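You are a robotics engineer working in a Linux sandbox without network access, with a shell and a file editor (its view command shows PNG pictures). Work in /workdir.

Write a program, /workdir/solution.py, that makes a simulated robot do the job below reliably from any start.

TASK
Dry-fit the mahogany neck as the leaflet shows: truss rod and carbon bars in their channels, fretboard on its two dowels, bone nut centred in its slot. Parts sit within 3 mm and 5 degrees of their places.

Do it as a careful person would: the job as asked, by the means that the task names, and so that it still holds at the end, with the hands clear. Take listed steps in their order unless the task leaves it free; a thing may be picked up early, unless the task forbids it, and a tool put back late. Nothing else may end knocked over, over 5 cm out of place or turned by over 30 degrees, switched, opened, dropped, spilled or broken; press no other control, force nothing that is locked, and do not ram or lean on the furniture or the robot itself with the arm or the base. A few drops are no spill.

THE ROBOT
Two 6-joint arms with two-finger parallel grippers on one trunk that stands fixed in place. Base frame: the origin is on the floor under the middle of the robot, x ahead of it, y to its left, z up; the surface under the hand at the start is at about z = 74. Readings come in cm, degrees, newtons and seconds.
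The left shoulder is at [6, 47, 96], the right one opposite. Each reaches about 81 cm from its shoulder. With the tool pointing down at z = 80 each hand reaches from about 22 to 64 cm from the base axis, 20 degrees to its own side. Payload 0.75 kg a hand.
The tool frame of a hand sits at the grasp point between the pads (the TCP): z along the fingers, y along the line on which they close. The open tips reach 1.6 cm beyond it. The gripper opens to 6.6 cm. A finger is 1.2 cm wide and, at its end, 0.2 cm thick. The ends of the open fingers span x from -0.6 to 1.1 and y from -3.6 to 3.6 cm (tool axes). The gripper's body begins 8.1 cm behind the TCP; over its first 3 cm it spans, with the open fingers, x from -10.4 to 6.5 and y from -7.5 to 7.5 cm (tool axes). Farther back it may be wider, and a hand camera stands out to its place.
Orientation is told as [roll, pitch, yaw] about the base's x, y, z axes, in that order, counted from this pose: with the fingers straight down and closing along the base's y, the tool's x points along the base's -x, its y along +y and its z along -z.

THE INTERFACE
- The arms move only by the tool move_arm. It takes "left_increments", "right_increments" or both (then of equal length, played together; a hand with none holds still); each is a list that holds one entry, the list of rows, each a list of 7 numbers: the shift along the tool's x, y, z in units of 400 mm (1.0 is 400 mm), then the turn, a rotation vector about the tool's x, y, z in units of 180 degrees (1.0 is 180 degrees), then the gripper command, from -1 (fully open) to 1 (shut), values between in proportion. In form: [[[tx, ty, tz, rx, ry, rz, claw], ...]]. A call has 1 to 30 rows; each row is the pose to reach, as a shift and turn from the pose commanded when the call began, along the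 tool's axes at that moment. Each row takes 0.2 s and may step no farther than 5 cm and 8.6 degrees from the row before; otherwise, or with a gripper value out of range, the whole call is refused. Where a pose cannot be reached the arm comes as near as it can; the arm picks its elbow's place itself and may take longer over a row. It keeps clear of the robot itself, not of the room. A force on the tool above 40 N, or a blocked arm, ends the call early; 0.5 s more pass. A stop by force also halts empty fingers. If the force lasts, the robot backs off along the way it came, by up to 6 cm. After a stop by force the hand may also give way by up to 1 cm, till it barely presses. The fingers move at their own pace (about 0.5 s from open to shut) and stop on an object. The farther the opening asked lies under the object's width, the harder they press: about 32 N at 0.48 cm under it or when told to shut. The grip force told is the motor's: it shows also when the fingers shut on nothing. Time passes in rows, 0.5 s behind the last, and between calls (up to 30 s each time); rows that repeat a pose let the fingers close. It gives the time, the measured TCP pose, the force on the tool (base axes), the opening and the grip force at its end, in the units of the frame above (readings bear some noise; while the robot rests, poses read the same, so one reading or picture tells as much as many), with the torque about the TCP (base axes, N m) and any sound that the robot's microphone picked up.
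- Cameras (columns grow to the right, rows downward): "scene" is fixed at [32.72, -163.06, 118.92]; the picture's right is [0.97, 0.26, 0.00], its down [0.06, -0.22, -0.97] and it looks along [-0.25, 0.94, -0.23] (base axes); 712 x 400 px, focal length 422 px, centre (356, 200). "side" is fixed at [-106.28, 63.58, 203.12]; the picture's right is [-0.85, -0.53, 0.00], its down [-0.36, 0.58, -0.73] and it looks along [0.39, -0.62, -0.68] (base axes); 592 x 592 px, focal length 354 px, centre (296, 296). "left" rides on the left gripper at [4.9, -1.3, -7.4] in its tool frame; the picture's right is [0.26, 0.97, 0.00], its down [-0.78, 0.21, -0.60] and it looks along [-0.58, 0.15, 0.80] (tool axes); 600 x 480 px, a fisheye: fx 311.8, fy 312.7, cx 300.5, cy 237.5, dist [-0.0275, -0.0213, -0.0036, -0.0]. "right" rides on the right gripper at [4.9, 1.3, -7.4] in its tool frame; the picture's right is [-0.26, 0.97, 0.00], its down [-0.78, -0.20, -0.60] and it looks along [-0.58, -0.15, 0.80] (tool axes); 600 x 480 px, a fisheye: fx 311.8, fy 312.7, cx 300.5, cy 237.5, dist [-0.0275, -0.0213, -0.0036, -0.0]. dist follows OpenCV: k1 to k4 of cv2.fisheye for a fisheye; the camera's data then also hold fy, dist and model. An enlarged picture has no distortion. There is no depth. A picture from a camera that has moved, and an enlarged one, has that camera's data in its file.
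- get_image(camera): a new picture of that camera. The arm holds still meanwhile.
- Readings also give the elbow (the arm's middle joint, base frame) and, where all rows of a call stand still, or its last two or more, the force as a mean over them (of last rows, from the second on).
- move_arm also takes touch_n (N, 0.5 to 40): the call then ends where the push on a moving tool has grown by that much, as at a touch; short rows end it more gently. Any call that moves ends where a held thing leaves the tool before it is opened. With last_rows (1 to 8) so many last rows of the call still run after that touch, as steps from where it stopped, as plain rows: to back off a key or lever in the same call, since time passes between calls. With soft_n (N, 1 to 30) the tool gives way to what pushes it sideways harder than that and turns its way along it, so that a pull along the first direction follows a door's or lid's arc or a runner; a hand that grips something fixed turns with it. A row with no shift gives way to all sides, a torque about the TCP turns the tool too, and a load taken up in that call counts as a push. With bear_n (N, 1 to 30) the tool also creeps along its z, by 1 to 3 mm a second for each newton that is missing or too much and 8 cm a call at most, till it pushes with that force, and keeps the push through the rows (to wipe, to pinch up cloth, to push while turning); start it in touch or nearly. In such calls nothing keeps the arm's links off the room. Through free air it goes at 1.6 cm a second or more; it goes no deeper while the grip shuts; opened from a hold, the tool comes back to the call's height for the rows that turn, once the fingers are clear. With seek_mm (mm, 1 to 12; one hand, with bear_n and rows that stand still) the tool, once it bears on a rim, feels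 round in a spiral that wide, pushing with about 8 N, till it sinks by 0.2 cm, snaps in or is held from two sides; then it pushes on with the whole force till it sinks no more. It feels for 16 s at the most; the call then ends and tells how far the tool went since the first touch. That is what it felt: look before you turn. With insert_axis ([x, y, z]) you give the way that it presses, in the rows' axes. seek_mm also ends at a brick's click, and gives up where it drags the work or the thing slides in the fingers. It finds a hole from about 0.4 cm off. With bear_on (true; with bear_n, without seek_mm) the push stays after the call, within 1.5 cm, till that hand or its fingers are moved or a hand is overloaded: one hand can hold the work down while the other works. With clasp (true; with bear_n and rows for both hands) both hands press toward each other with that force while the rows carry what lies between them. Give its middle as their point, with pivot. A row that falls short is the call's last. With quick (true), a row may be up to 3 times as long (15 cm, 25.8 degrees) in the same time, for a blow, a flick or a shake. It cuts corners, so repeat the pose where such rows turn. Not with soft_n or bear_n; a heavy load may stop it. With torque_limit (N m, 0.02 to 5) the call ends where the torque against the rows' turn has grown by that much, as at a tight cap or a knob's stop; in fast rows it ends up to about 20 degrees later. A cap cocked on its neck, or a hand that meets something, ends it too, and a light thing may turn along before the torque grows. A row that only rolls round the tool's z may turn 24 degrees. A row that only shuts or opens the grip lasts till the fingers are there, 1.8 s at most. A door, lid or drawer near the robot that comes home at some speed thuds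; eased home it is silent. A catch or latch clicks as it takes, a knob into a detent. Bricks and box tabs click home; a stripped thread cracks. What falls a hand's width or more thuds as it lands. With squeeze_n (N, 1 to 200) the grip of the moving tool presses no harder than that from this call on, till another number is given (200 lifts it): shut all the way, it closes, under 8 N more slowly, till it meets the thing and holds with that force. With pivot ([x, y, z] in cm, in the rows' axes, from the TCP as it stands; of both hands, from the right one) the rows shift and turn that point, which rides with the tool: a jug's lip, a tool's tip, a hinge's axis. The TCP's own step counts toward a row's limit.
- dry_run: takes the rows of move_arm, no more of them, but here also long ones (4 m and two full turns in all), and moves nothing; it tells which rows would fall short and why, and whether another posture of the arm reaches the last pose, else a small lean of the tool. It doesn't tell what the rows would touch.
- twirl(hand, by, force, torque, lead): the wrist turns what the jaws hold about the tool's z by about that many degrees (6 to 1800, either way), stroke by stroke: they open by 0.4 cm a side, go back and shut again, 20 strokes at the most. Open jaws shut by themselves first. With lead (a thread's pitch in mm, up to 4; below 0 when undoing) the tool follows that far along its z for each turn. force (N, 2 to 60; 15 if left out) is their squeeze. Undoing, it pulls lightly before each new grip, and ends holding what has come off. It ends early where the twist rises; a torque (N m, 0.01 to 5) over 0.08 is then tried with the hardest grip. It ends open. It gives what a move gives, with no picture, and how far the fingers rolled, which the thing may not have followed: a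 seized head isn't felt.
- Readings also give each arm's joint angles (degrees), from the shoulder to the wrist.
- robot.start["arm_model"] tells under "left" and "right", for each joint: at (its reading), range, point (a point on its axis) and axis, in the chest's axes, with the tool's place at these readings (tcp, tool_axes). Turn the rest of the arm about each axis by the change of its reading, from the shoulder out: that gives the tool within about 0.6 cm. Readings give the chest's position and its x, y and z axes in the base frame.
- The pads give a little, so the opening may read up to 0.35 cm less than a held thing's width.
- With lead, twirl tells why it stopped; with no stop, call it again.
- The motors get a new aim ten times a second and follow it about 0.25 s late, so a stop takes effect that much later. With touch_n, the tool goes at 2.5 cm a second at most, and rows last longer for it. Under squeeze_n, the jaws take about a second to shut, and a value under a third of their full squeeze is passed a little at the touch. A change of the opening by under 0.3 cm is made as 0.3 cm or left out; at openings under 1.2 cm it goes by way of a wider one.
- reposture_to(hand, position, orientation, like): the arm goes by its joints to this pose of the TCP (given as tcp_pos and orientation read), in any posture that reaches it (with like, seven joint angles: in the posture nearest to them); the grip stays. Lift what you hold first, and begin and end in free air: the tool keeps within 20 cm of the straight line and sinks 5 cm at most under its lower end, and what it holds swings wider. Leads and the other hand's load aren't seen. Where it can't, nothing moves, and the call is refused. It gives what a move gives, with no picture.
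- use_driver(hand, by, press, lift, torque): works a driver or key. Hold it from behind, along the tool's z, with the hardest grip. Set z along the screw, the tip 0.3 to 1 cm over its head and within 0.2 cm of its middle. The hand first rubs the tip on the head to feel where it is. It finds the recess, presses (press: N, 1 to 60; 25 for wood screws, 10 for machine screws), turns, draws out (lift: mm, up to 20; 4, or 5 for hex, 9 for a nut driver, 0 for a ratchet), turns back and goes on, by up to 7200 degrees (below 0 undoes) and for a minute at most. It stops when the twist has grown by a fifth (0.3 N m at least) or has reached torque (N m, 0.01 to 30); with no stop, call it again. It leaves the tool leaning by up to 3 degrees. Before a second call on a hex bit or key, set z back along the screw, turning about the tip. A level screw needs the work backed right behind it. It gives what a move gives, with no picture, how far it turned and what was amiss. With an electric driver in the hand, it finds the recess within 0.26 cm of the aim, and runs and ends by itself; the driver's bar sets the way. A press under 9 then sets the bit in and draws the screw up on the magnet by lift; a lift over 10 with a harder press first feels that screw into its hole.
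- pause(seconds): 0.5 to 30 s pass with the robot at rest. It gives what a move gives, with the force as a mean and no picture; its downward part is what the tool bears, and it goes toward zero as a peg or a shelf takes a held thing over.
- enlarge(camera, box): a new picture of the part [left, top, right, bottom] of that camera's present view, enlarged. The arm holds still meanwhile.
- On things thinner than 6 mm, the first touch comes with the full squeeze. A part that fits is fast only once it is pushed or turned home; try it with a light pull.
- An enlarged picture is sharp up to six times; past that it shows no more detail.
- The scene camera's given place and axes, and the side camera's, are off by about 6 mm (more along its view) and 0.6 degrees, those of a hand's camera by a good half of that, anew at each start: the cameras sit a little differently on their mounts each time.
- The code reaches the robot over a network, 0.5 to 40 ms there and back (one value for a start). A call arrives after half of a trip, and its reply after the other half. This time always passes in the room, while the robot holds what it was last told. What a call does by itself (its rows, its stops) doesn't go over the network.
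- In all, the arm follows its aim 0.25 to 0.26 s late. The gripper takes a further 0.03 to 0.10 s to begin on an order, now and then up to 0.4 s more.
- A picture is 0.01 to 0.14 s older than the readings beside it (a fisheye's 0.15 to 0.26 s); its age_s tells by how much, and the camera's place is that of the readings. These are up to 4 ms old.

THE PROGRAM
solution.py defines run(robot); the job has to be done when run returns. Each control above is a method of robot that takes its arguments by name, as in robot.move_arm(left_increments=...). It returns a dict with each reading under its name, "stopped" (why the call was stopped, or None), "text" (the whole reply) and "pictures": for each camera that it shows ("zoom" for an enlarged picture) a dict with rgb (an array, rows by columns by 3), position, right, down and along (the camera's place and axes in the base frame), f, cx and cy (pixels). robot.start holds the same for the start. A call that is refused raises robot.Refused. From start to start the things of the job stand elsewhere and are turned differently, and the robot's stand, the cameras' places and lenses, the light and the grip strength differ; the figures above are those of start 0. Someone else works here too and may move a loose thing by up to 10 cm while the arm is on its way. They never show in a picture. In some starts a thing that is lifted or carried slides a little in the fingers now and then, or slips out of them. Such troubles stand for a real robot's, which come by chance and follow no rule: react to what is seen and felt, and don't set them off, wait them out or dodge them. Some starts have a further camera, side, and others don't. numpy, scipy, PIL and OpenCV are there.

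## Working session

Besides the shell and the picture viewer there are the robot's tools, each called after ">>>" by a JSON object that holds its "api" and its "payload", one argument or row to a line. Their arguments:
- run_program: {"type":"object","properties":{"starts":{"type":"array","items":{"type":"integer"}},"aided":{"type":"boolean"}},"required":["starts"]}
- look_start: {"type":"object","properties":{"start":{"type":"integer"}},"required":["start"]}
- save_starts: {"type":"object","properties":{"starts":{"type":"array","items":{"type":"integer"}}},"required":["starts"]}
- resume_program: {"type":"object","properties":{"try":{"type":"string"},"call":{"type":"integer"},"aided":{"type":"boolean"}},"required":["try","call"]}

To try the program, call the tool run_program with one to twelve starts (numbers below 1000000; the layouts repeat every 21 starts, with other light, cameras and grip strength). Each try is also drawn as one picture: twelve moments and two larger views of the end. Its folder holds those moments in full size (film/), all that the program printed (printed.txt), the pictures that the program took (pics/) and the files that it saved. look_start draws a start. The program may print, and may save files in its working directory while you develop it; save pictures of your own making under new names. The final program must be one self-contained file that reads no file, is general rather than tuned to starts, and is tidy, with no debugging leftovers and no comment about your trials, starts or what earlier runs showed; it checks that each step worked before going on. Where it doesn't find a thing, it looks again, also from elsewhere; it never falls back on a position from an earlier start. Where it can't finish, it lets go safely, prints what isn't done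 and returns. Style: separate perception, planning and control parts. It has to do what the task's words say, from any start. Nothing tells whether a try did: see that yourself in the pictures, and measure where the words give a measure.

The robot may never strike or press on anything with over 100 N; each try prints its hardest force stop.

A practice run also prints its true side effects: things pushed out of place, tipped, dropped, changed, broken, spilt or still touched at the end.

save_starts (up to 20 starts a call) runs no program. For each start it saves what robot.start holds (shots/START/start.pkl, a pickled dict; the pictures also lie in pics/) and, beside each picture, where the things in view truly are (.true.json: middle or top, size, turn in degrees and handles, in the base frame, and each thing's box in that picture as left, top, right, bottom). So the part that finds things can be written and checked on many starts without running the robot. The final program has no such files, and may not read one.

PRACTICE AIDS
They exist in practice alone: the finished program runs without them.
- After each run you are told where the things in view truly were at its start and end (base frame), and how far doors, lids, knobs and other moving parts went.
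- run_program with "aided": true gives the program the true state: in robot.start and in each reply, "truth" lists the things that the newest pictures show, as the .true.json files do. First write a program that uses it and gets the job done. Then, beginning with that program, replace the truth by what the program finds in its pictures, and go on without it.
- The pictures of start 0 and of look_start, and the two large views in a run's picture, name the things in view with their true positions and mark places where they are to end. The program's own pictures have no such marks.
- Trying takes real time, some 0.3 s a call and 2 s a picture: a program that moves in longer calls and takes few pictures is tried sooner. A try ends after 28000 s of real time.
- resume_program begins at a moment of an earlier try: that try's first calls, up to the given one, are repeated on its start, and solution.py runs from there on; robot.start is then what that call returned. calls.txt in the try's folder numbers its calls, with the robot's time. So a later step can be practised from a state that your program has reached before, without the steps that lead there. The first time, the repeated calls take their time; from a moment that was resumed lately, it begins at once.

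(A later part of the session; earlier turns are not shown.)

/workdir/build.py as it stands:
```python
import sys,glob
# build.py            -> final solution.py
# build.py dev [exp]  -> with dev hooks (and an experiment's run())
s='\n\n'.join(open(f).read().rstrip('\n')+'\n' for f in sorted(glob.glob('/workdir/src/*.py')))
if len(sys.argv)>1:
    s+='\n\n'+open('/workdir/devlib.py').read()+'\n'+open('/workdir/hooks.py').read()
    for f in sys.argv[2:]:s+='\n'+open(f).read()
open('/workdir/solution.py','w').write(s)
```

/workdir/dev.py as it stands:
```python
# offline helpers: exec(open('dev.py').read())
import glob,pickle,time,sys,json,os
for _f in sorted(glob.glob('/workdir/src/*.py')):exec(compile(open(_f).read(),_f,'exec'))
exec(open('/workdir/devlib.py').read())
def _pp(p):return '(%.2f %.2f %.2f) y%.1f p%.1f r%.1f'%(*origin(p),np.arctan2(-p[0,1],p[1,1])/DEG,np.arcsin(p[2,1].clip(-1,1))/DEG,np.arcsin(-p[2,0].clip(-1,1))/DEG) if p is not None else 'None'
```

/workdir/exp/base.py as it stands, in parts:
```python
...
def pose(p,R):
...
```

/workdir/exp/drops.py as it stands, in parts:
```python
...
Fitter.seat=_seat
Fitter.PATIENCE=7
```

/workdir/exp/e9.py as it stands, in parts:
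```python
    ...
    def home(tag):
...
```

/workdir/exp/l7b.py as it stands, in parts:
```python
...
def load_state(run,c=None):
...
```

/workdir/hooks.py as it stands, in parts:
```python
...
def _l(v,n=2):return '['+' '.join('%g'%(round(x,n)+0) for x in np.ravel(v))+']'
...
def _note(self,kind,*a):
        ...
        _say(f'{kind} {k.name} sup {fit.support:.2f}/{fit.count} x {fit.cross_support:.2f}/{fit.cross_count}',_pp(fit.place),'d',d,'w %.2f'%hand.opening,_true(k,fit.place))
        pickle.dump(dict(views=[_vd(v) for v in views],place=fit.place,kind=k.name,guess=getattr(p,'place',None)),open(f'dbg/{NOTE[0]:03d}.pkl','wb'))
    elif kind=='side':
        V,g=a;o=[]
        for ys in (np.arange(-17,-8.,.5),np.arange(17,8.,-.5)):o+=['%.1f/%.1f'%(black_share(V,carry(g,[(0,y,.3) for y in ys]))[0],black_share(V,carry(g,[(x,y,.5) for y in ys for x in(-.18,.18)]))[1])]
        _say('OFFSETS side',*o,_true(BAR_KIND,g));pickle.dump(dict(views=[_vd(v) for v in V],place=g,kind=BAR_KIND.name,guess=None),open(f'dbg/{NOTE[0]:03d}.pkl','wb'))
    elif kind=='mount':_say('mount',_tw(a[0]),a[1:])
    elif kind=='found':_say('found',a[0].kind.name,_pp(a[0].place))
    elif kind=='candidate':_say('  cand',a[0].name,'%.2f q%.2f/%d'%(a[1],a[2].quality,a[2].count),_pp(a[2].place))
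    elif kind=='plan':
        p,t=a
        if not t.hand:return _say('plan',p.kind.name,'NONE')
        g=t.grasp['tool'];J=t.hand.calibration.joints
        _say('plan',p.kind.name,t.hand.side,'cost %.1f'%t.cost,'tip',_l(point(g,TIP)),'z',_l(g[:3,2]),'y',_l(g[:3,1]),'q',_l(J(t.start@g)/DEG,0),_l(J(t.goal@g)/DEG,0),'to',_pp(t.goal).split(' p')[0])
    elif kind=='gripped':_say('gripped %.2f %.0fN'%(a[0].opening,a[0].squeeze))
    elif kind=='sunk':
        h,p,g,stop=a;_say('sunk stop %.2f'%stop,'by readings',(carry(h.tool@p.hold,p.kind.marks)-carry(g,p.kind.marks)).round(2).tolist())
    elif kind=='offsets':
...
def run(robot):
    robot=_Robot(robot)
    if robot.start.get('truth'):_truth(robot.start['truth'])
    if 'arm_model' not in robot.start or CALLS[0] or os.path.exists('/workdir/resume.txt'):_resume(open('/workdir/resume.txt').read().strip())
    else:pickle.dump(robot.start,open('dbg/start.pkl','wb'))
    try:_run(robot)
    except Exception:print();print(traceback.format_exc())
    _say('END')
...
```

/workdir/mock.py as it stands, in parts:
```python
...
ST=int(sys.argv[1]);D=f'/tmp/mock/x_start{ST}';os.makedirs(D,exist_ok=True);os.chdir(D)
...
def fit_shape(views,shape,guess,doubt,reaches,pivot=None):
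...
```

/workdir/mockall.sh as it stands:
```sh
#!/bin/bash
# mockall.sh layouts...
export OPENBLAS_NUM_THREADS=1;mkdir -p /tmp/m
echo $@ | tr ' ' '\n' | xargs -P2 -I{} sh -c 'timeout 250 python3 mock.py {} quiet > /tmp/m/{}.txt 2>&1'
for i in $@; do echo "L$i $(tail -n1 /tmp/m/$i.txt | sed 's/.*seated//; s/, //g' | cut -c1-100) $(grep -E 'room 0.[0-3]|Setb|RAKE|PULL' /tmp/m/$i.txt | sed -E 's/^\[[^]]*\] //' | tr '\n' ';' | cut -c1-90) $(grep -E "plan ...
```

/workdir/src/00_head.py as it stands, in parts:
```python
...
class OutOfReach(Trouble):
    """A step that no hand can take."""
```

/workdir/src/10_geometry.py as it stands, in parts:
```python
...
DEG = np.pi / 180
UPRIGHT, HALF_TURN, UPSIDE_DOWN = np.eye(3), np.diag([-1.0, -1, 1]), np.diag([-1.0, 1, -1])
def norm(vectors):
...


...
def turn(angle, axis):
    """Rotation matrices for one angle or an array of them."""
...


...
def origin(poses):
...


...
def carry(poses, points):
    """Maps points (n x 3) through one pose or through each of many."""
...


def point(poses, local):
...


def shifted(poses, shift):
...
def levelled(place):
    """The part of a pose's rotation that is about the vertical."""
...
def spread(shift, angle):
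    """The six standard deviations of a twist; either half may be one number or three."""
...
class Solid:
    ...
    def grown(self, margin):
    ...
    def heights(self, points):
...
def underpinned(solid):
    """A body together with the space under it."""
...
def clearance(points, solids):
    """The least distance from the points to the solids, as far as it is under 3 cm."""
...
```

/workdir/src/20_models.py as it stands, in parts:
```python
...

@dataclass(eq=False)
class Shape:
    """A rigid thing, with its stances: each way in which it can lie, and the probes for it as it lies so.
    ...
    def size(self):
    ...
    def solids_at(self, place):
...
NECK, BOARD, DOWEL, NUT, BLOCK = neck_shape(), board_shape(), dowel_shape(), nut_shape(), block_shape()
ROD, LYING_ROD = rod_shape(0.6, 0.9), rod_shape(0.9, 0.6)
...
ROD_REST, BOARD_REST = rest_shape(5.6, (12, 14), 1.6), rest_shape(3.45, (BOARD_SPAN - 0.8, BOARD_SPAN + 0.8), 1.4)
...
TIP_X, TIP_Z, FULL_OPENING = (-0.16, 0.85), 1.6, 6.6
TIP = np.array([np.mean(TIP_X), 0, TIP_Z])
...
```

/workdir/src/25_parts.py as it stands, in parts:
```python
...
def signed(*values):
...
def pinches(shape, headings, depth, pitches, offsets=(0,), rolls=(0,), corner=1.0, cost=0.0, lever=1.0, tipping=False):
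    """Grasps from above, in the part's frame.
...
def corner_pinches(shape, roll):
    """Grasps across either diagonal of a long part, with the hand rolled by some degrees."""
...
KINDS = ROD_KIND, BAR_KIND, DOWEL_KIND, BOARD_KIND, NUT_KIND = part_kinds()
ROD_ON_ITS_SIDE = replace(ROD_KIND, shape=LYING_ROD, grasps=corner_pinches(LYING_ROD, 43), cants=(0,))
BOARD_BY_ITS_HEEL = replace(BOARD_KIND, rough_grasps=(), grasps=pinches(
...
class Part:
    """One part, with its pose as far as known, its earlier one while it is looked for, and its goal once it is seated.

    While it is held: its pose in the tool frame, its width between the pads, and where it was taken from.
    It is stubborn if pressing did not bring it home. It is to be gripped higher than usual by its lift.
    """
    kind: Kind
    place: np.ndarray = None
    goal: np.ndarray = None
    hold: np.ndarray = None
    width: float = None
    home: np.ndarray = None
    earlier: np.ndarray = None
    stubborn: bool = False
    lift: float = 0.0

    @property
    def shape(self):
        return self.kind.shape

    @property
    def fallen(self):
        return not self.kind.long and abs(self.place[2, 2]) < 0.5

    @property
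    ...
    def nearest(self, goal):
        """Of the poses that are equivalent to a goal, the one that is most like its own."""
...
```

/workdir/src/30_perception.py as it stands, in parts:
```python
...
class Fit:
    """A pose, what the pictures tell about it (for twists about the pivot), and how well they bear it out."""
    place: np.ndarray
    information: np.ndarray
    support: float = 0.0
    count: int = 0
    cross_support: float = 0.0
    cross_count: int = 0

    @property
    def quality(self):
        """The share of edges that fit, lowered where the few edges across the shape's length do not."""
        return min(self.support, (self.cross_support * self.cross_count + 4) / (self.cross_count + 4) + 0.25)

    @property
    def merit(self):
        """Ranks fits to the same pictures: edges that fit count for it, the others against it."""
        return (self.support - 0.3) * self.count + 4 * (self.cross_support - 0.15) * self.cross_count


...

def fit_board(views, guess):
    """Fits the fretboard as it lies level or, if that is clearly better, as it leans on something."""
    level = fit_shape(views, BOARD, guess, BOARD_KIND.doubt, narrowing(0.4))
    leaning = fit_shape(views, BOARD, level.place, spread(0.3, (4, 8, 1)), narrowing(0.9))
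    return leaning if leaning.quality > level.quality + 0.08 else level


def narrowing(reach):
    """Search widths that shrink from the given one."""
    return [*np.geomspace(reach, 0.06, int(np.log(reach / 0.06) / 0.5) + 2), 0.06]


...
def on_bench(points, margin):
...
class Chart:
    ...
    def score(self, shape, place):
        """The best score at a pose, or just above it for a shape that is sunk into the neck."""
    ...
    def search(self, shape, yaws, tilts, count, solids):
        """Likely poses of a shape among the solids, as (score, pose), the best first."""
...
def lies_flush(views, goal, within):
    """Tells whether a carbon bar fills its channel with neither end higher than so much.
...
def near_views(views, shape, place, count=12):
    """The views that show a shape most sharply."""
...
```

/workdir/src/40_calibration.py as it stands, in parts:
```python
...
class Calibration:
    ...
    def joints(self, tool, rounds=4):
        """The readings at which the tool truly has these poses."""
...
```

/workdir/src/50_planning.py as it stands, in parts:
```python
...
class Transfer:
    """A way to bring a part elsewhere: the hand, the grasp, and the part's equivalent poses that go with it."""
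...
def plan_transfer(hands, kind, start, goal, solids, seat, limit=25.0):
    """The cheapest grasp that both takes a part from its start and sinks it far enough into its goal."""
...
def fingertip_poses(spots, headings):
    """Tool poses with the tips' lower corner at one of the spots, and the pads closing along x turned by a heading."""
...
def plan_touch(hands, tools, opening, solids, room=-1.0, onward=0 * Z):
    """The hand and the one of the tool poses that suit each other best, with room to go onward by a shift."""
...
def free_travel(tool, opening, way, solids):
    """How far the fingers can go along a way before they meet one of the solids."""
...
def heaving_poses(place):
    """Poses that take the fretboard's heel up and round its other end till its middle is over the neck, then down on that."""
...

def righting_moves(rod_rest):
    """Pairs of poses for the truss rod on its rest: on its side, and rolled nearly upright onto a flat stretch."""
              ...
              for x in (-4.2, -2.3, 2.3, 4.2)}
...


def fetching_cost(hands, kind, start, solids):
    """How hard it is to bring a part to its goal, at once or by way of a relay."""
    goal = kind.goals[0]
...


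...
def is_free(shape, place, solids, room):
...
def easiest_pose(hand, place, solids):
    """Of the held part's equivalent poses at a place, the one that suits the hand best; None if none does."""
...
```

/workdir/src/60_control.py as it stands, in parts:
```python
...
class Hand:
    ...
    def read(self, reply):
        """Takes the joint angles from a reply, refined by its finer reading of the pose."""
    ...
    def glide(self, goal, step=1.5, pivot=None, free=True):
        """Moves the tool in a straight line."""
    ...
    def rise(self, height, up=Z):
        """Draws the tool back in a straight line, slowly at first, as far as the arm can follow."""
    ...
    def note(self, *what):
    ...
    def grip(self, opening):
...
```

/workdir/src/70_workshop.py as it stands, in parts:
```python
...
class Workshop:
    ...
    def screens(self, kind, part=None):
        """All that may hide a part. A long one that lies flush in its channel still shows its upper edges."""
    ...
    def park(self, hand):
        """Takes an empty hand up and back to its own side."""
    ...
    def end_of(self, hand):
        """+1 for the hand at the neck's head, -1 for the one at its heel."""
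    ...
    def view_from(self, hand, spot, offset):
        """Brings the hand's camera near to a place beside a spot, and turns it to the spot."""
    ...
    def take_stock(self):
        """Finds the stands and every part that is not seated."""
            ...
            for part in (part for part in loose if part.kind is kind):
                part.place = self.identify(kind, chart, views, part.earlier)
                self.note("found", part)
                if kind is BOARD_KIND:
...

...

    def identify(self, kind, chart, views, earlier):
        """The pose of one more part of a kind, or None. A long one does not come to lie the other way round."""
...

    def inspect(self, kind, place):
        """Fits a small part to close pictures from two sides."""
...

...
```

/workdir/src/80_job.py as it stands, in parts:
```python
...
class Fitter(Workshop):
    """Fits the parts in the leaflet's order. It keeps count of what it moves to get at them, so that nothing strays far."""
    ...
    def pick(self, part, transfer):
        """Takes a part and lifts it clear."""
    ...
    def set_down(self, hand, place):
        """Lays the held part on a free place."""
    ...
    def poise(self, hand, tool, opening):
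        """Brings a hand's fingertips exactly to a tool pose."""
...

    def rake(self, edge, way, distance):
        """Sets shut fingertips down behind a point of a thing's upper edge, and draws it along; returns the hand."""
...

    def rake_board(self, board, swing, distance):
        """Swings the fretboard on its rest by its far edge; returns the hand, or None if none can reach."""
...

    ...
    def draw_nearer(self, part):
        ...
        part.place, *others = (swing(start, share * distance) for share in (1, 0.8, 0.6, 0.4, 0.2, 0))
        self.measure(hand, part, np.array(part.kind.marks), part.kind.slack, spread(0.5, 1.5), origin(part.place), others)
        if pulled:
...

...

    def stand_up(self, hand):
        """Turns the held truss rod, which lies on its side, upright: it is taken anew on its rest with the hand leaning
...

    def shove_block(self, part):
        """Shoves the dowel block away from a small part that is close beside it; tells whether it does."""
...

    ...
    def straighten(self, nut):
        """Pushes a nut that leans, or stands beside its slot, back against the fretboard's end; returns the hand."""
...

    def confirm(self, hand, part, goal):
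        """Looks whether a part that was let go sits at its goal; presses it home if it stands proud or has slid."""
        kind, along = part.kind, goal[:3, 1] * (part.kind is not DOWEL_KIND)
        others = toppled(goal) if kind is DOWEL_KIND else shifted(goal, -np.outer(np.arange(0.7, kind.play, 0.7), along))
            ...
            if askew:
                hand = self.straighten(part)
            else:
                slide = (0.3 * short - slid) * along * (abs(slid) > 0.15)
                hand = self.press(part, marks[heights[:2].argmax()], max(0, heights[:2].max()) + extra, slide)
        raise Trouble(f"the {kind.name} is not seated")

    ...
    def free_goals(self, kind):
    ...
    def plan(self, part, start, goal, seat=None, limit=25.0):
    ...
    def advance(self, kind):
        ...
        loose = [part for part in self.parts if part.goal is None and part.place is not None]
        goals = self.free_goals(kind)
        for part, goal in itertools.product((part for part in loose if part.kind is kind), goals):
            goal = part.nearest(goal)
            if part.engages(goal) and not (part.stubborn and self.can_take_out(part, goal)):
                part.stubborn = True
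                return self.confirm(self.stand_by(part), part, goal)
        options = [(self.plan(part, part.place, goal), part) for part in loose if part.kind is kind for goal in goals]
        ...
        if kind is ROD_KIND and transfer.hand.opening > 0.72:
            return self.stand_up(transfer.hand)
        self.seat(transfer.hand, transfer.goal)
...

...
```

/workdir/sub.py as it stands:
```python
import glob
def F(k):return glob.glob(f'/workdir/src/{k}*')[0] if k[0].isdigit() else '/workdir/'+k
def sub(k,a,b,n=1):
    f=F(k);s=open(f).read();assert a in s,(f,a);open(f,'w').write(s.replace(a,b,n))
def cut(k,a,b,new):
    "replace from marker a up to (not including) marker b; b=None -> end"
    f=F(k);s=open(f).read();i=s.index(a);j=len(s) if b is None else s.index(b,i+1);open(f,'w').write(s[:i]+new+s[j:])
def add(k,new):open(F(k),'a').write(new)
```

```bash
cd /workdir; export OPENBLAS_NUM_THREADS=1; cat > /tmp/e2.py <<'E'
import sys;sys.path.insert(0,'/workdir')
from sub import *
# perception
sub('30','''    cross_count: int = 0

''','''    cross_count: int = 0
    on_its_side: bool = False

''')
cut('30','def fit_board(','def narrowing(','''def fit_loose(views, kind, guess):
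    """Fits a loose part as it usually lies, unless it is clear that the fretboard leans or the truss rod is on its side."""
    fit = fit_shape(views, kind.shape, guess, kind.doubt, narrowing(0.4))
    if kind is BOARD_KIND:
        level = fit_shape(views, BOARD, pose(origin(fit.place), levelled(fit.place)), spread(0.3, (0.1, 0.1, 1)), narrowing(0.4))
        leaning = fit_shape(views, BOARD, fit.place, spread(0.3, (4, 8, 1)), narrowing(0.9))
        leaning = leaning if leaning.quality > fit.quality + 0.04 else fit
        return leaning if leaning.quality > level.quality + 0.08 else level
    if kind is ROD_KIND and fit.quality < 0.85:
        lying = fit_shape(views, LYING_ROD, fit.place, kind.doubt, narrowing(0.4))
        return replace(lying, on_its_side=True) if lying.quality > fit.quality + 0.1 else fit
    return fit


''')
sub('70','''                part.place = self.identify(kind, chart, views, part.earlier)
''','''                self.identify(part, chart, views)
''')
cut('70','    def identify(','    def inspect(','''    def identify(self, part, chart, views):
        """Looks for a part that has no place yet. A long one does not come to lie the other way round."""
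        kind, earlier = part.kind, part.earlier
        for view in views:
            view.screens = self.screens(kind)
        for goal in kind.goals if kind is BAR_KIND else ():
            if clearance(origin(goal), self.solids(NECK)) > 0.1 and lies_flush(views, goal, 0.6):
                part.place = goal
                return
        solids = self.solids() + [underpinned(other.shape.solids_at(other.place)[0]) for other in self.parts
                                  if kind is DOWEL_KIND and other.kind is BOARD_KIND and other.place is not None]
        yaws = kind.yaws
        if earlier is not None and kind in (ROD_KIND, BOARD_KIND):
            yaws = yaws[turn(yaws * DEG, Z) @ Y @ earlier[:3, 1] > 0]
        found = chart.search(kind.shape, yaws, kind.tilts, 20 if kind.long else 40, solids)
        guesses = [place for score, place in found[:4 if kind.long else 10] if score > 0.15]
        guesses += [place @ pose(slide * Y) for place in guesses[:kind.long] for slide in (-1.2, -0.6, 0.6, 1.2)]
        if earlier is not None:
            guesses += [earlier, *(goal for goal in kind.goals if norm(origin(goal) - origin(earlier)) < 2.5)]
        fits = (fit_loose(near_views(views, kind.shape, guess), kind, guess) for guess in guesses)
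        candidates = [(fit.quality * min(1, fit.count / 30) + chart.score(kind.shape, fit.place), fit)
                      for fit in fits if self.is_possible(kind, fit.place, solids)]
        for merit, fit in sorted(candidates, key=lambda entry: -entry[0])[:3]:
            self.note("candidate", kind, merit, fit)
            if not kind.long and merit > 0.5:
                fit = self.inspect(kind, fit.place)
            if fit.quality > 0.6 and merit > (0.9 if kind.long else 0.5) and self.is_possible(kind, fit.place, solids):
                part.place, part.on_its_side = fit.place, fit.on_its_side
                return

    def is_possible(self, kind, place, solids):
        """Tells whether a part can be at a place: in no other thing and, if it is small, at its seat or free on the bench."""
        centre, others = origin(place), self.solids(NECK)
        if clearance(centre, others) < 0.1 or clearance(carry(place, kind.shape.wires), others) < -0.38:
            return False
        seated = any(norm(origin(goal) - centre) < 1.5 for goal in kind.goals)
        return kind.long or seated or (on_bench(centre + X, 0.4) and clearance(centre, solids) > 0)

''')
# parts
sub('25','''    It is stubborn if pressing did not bring it home. It is to be gripped higher than usual by its lift.
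''','''    It is stubborn if pressing did not bring it home. It is to be gripped higher than usual by its lift.
    Only the truss rod has to be told to be on its side, since its pose does not show that.
''')
sub('25','''    lift: float = 0.0
''','''    lift: float = 0.0
    on_its_side: bool = False
''')
cut('25','ROD_ON_ITS_SIDE = ','@dataclass(eq=False)\nclass Part','''ROD_ON_ITS_SIDE = replace(ROD_KIND, shape=LYING_ROD, cants=(0,), grasps=pinches(
    LYING_ROD, (0, 180), 0.4, signed(10, 20, 30, 38, 45, 50), signed(1, 2, 3), signed(4, 8), lever=2.5))
ROD_BY_ITS_CORNERS = replace(ROD_ON_ITS_SIDE, grasps=corner_pinches(LYING_ROD, 39))
BOARD_BY_ITS_HEEL = replace(BOARD_KIND, rough_grasps=(), grasps=np.concatenate([
    pinches(BOARD, (0, 180), depth, signed(10, 20, 30), (-21.0, -21.6, -22.2, -22.7), rolls, lever=8)
    for depth, rolls in ((0.5, signed(6, 8, 10, 11.5, 13)), (0.4, (-6, 6)), (0.35, (-15, 15)))]))


''')
# planning
cut('50','def righting_moves(','def fetching_cost(','''def righting_moves(rod_rest, aside):
    """Pairs of poses for the truss rod on its rest: on its side, so far from the middle, and rolled nearly upright."""
    def place(x, height):
        return rod_rest @ pose((x, 0, ROD_REST.size[2] + height), UPRIGHT if rod_rest[1, 1] > 0 else HALF_TURN)

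    return [(place(start, 0.17), place(x, 0.45) @ pose(rotation=turn(roll * DEG, Y)))
            for start in (-aside, aside) for x in (-2.3, 2.3) for roll in (-72, 72)]


''')
# job
cut('80','    def stand_up(','    def shove_block(','''    def plan_righting(self, lying, hand):
        """How the truss rod is best rolled upright on its rest: from a flat stretch of that or else from a notch."""
        solids = self.solids()
        for aside in (2.75, 4.2) if ROD_REST in self.stands else ():
            transfers = (plan_transfer(self.hands, ROD_BY_ITS_CORNERS, start, goal, solids, 0)
                         for start, goal in righting_moves(self.stands[ROD_REST], aside)
                         if is_free(LYING_ROD, start, solids, 0) and is_free(LYING_ROD, goal, solids, 0)
                         and (easiest_pose(hand, start, solids) is not None if hand else self.plan(lying, lying.place, start, 0).hand))
            transfer = min(transfers, key=lambda transfer: transfer.cost, default=Transfer())
            if transfer.hand:
                return transfer
        raise OutOfReach("the truss rod cannot be turned upright")

    def stand_up(self, rod, hand=None):
        """Turns the truss rod, which lies on its side and may be in a hand already, upright.

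        It is laid on its rest, taken anew with the hand leaning one way, and put down with the hand leaning the other way.
        """
        lying = replace(rod, kind=ROD_ON_ITS_SIDE, width=LYING_ROD.size[0])
        rod.earlier, rod.place, rod.on_its_side = rod.place, None, False
        if hand:
            hand.held = lying
        righting = self.plan_righting(lying, hand)
        self.note("plan", lying, righting)
        if not hand:
            fetching = self.plan(lying, lying.place, righting.start, seat=0)
            hand = fetching.hand
            self.pick(lying, fetching)
        self.set_down(hand, righting.start)
        hand.busy = False
        self.pick(lying, righting)
        self.set_down(righting.hand, righting.goal)
        rod.place, righting.hand.busy = pose(origin(righting.goal) - 0.2 * Z, levelled(righting.goal)), False

''')
sub('80','''        goals = self.free_goals(kind)
        for part, goal in itertools.product((part for part in loose if part.kind is kind), goals):
            goal = part.nearest(goal)
''','''        goals = self.free_goals(kind)
        for part, goal in itertools.product((part for part in loose if part.kind is kind), goals):
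            goal = part.nearest(goal)
            if part.on_its_side:
                return self.stand_up(part)
''')
sub('80','return self.stand_up(transfer.hand)','return self.stand_up(part, transfer.hand)')
sub('80','spread(0.5, 1.5), origin(part.place), others)','spread(0.5, (0.15, 0.15, 1.5)), origin(part.place), others)')
cut('80','    def rake(self','    def rake_board(','''    def stroke(self, hand, tool, way, distance, solids):
        """Sets shut fingertips down at a tool pose, and draws them up to the solids and on by a distance; returns the hand."""
        self.poise(hand, tool, 0)
        hand.glide(shifted(tool, (free_travel(tool, 0, way, solids) + distance) * way), 0.4, free=False)
        hand.glide(shifted(hand.tool, 0.4 * (Z - way)), free=False)
        hand.rise(3.5)
        hand.grip(FULL_OPENING)
        return hand

    def rake(self, edge, way, distance):
        """Draws a thing along from behind a point of its upper edge; returns the hand."""
        tools = fingertip_poses([edge - gap * way - 0.45 * Z for gap in (0.7, 1.0, 1.3)], range(0, 360, 15))
        small = [solid.grown(0.2) for part in self.parts if not part.kind.long and part.place is not None
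                 for solid in part.shape.solids_at(part.place)]
        hand, tool = plan_touch(self.hands, tools, 0, self.solids() + small, 0.12, (distance + 0.5) * way)
        return self.stroke(hand, tool, way, distance, self.solids())

''')
sub('80','''    def confirm(self, hand, part, goal):
        """Looks whether a part that was let go sits at its goal; presses it home if it stands proud or has slid."""
''','''    def push_home(self, rod, distance):
        """Pushes the truss rod along its channel by its heel end, with the fingertips edgewise if they can; returns the hand."""
        spots = point(rod.place, -Y * ROD.size[1] / 2) - np.outer((0.7, 1.0, 1.3), Y)
        try:
            hand, tool = plan_touch(self.hands, fingertip_poses(spots, (0, 180)), 0, self.solids(), 0.12)
        except OutOfReach:
            hand, tool = plan_touch(self.hands, fingertip_poses(spots, range(0, 360, 15)), 0, self.solids(), 0.12)
        return self.stroke(hand, tool, Y, distance + 0.3, ROD.solids_at(rod.place))

    def confirm(self, hand, part, goal):
        """Looks whether a part that was let go sits at its goal; presses it home if it stands proud or has slid."""
''')
sub('80','''                hand = self.straighten(part)
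            else:
''','''                hand = self.straighten(part)
            elif short and slid < -0.4 and heights.max() < 0.3:
                hand = self.push_home(part, -slid)
            else:
''')
E
python3 /tmp/e2.py; grep -n 'fit_board\|identify' src/* hooks.py mock.py exp/*.py | cut -c1-150; bash mockall.sh $(seq 0 20)
```

```text
src/70_workshop.py:226:                self.identify(part, chart, views)
src/70_workshop.py:239:    def identify(self, part, chart, views):
exp/idb.py:13:    c=Chart(V);t=time.time();print(a,_pp(w.identify(BOARD_KIND,c,V,None)),'%.0fs'%(time.time()-t))
L0  [1111111] room 0.3; left cost 1.8 [.06 .5 -.86] y [1 0 .07];
L1  [1111111] RAKE 3.2 left;room 0.3; left cost 2.3 [-.14 .17 -.98] y [.99 0 -.14];
L2  [1111111] RAKE 1.3 right;room 0.15; right cost 3.3 [-.05 .71 -.71] y [1 0 -.07];
L3  [1111111] room 0.27; right cost 1.3 [0 -.5 -.87] y [1 0 0];
L4  [1111111] PULL 6.9 right;RAKE 1.0 right;room 0.3; left cost 1.7 [.06 .5 -.86] y [1 0 .07];
L5  [1111111] RAKE 2.8 right;room 0.15; right cost 3.6 [-.05 .62 -.79] y [1 0 -.07];
L6  [1111111] RAKE 1.6 right;room 0.27; left cost 1.0 [0 .5 -.87] y [1 0 0];left cost .6 [0 0 -1] y [1 0 0];
L7  [1111111] PULL 3.4 right;RAKE 2.1 right;room 0.3; left cost 8.1 [-.18 -.77 -.62] y [.96 0 -.28];
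L8  [1111111] RAKE 3.1 right;room 0.3; left cost 2.1 [.06 .5 -.86] y [1 0 .07];
L9  [1111111] RAKE 2.9 right;room 0.27; right cost .3 [0 0 -1] y [1 0 0];right cost 1.9 [0 -.62 -.79] y [1 0 0];
L10  [1111111] room 0.3; left cost 1.8 [.07 .34 -.94] y [1 0 .07];
L11  [1111111] room 0.24; right cost .8 [0 .17 -.98] y [1 0 0];
L12  [1111111] room 0.27; right cost .4 [0 .17 -.98] y [1 0 0];right cost 1.2 [0 .34 -.94] y [1 0 0];
L13  [1111111] room 0.27; left cost 1.7 [0 -.5 -.87] y [1 0 0];
L14  [1111111] room 0.27; right cost 1.1 [0 .5 -.87] y [1 0 0];right cost 1.2 [0 .34 -.94] y [1 0 0];
L15  [1111111] RAKE 3.2 right;room 0.27; right cost .8 [0 -.17 -.98] y [1 0 0];right cost 1.0 [0 .34 -.94] y [1 0 0];
L16  [1111111] RAKE 3.0 right;RAKE 2.0 left;room 0.3; right cost 3.0 [.05 .62 -.79] y [1 0 .07];
L17  [1111111] RAKE 2.0 right;room 0.15; right cost 3.2 [-.05 .71 -.71] y [1 0 -.07];
L18  [1111111] room 0.27; right cost 3.0 [0 .81 -.59] y [1 0 0];
L19  [1111111] RAKE 2.1 right;room 0.27; left cost 1.1 [0 .34 -.94] y [1 0 0];
L20  [1111111] room 0.3; left cost 2.4 [.06 .5 -.86] y [1 0 .07];
```

```bash
cd /workdir; export OPENBLAS_NUM_THREADS=1; cat > exp/front.py <<'E'
def _work(self):
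    self.take_stock();o=[]
    for hand in self.hands:
        self.park(hand.partner);mirror=(1,self.end_of(hand),1)
        for place,offset in self.SURVEY[1:4]:
            spot=np.array([*place,0.])*mirror
            try:self.view_from(hand,spot,np.array([*offset,27])*mirror);o+=[_l(origin(hand.tool@hand.mount)-spot,0)]
            except Trouble as e:o+=['FAIL']
    print('FRONT',ST,*o);return []
Fitter.work=_work
E
for i in 0 1 2 3 4 7 10 13 15 16; do echo $i; done | xargs -P2 -I{} sh -c 'python3 mock.py {} exp/front.py quiet 2>&1 | grep -E "FRONT|Error"'
```

```text
FRONT 1 [-9 0 25] [-9 0 25] [-9 0 25] [-9 0 25] [-9 0 25] [-9 0 25]
FRONT 0 [-9 0 25] [-9 0 25] [-9 0 25] [-16 3 22] [-16 3 22] [-16 3 22]
FRONT 2 [-9 0 25] [-9 0 25] [-9 0 25] [-16 3 22] [-16 3 22] [-16 3 22]
FRONT 3 [-5 -8 25] [-9 0 25] [-9 0 25] [-16 3 22] [-16 3 22] [-21 4 29]
FRONT 4 [-9 0 25] [-9 0 25] [-9 0 25] [-16 3 22] [-9 0 25] [-9 0 25]
FRONT 7 [-9 0 25] [-9 0 25] [-9 0 25] [-16 3 22] [-16 3 22] [-16 3 22]
FRONT 13 [-9 0 25] [-9 0 25] [-9 0 25] [-9 0 25] [-9 0 25] [-9 0 25]
FRONT 10 [-9 0 25] [-9 0 25] [-9 0 25] [-16 3 22] [-9 0 25] [-9 0 25]
FRONT 15 [-9 0 25] [-9 0 25] [-9 0 25] [-16 3 22] [-16 3 22] [-16 3 22]
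FRONT 16 [-9 0 25] [-9 0 25] [-9 0 25] [-16 3 22] [-16 3 22] [-21 4 29]
```

```bash
cd /workdir; export OPENBLAS_NUM_THREADS=1; cat > exp/q2.py <<'E'
exec(open('/workdir/exp/l7b.py').read().split("if __name__")[0])
for run,c in (('044_start217',1534),('044_start217',1200),('044_start238',1300)):
    w=load_state(run,c);b=w.parts[5];P=pose(origin(b.place)*(1,1,0)+1.7*Z,levelled(b.place))
    S=[s.grown(.2) for s in w.solids(b)]
    for dx in (-.3,0,.3):
      Q=shifted(P,dx*X)
      t=plan_transfer(w.hands,BOARD_BY_ITS_HEEL,Q,heaving_poses(Q)[-1],S,0)
      print(run,_pp(Q),t.cost,t.hand and (point(t.grasp['tool'],TIP),t.grasp['tool'][:3,1],(t.hand.calibration.joints(Q@t.grasp['tool'])/DEG).round()))
E
python3 exp/q2.py
```

```text
044_start217 (8.96 -14.31 1.70) y-7.0 p0.0 r-0.0 11.402509507359657 (array([  0.   , -21.6  ,  -0.863]), array([0.974, 0.   , 0.225]), array([-3., 67., 36., -3., 66., 97.]))
044_start217 (9.26 -14.31 1.70) y-7.0 p0.0 r-0.0 11.707734318877106 (array([  0.   , -21.6  ,  -0.863]), array([0.974, 0.   , 0.225]), array([-3., 68., 33., -3., 67., 97.]))
044_start217 (9.56 -14.31 1.70) y-7.0 p0.0 r-0.0 12.426445807320217 (array([  0.   , -21.6  ,  -0.819]), array([0.966, 0.   , 0.259]), array([-3., 66., 37., -3., 63., 98.]))
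044_start217 (11.67 -13.29 1.70) y3.8 p0.0 r-0.0 inf None
044_start217 (11.97 -13.29 1.70) y3.8 p0.0 r-0.0 inf None
044_start217 (12.27 -13.29 1.70) y3.8 p0.0 r-0.0 inf None
044_start238 (0.50 -11.32 1.70) y-29.7 p0.0 r-0.0 7.027005458524678 (array([  0. , -21. ,  -0.2]), array([-1.,  0.,  0.]), array([  3.,  41.,  86.,  -2.,  56., -53.]))
044_start238 (0.80 -11.32 1.70) y-29.7 p0.0 r-0.0 7.043126727931566 (array([  0. , -21. ,  -0.2]), array([-1.,  0.,  0.]), array([  3.,  41.,  85.,  -2.,  56., -53.]))
044_start238 (1.10 -11.32 1.70) y-29.7 p0.0 r-0.0 7.067690247530496 (array([  0. , -21. ,  -0.2]), array([-1.,  0.,  0.]), array([  3.,  42.,  84.,  -2.,  57., -53.]))
```

```bash
cd /workdir; cat > exp/drops.txt <<'E'
{232:([('short',1.5)],[]),218:([('short',3.)],[]),212:([('short',2.)],[]),
215:([(2,.6)],[]),216:([(2,.75)],[]),210:([(2,.7)],[]),220:([(2,.7)],[])}
E
python3 - <<'E'
import sys;sys.path.insert(0,'/workdir')
from sub import *
sub('hooks.py',"_pp(a[2].place))\n","_pp(a[2].place),'SIDE'*a[2].on_its_side)\n")
sub('exp/drops.py','Fitter.PATIENCE=7','Fitter.PATIENCE=5')
E
cp -r src src_bak_045; ls resume.txt; python3 build.py dev exp/drops.py; python3 -m py_compile solution.py; wc solution.py
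```

```text
  2943  17988 157130 solution.py
ls: cannot access 'resume.txt': No such file or directory
```

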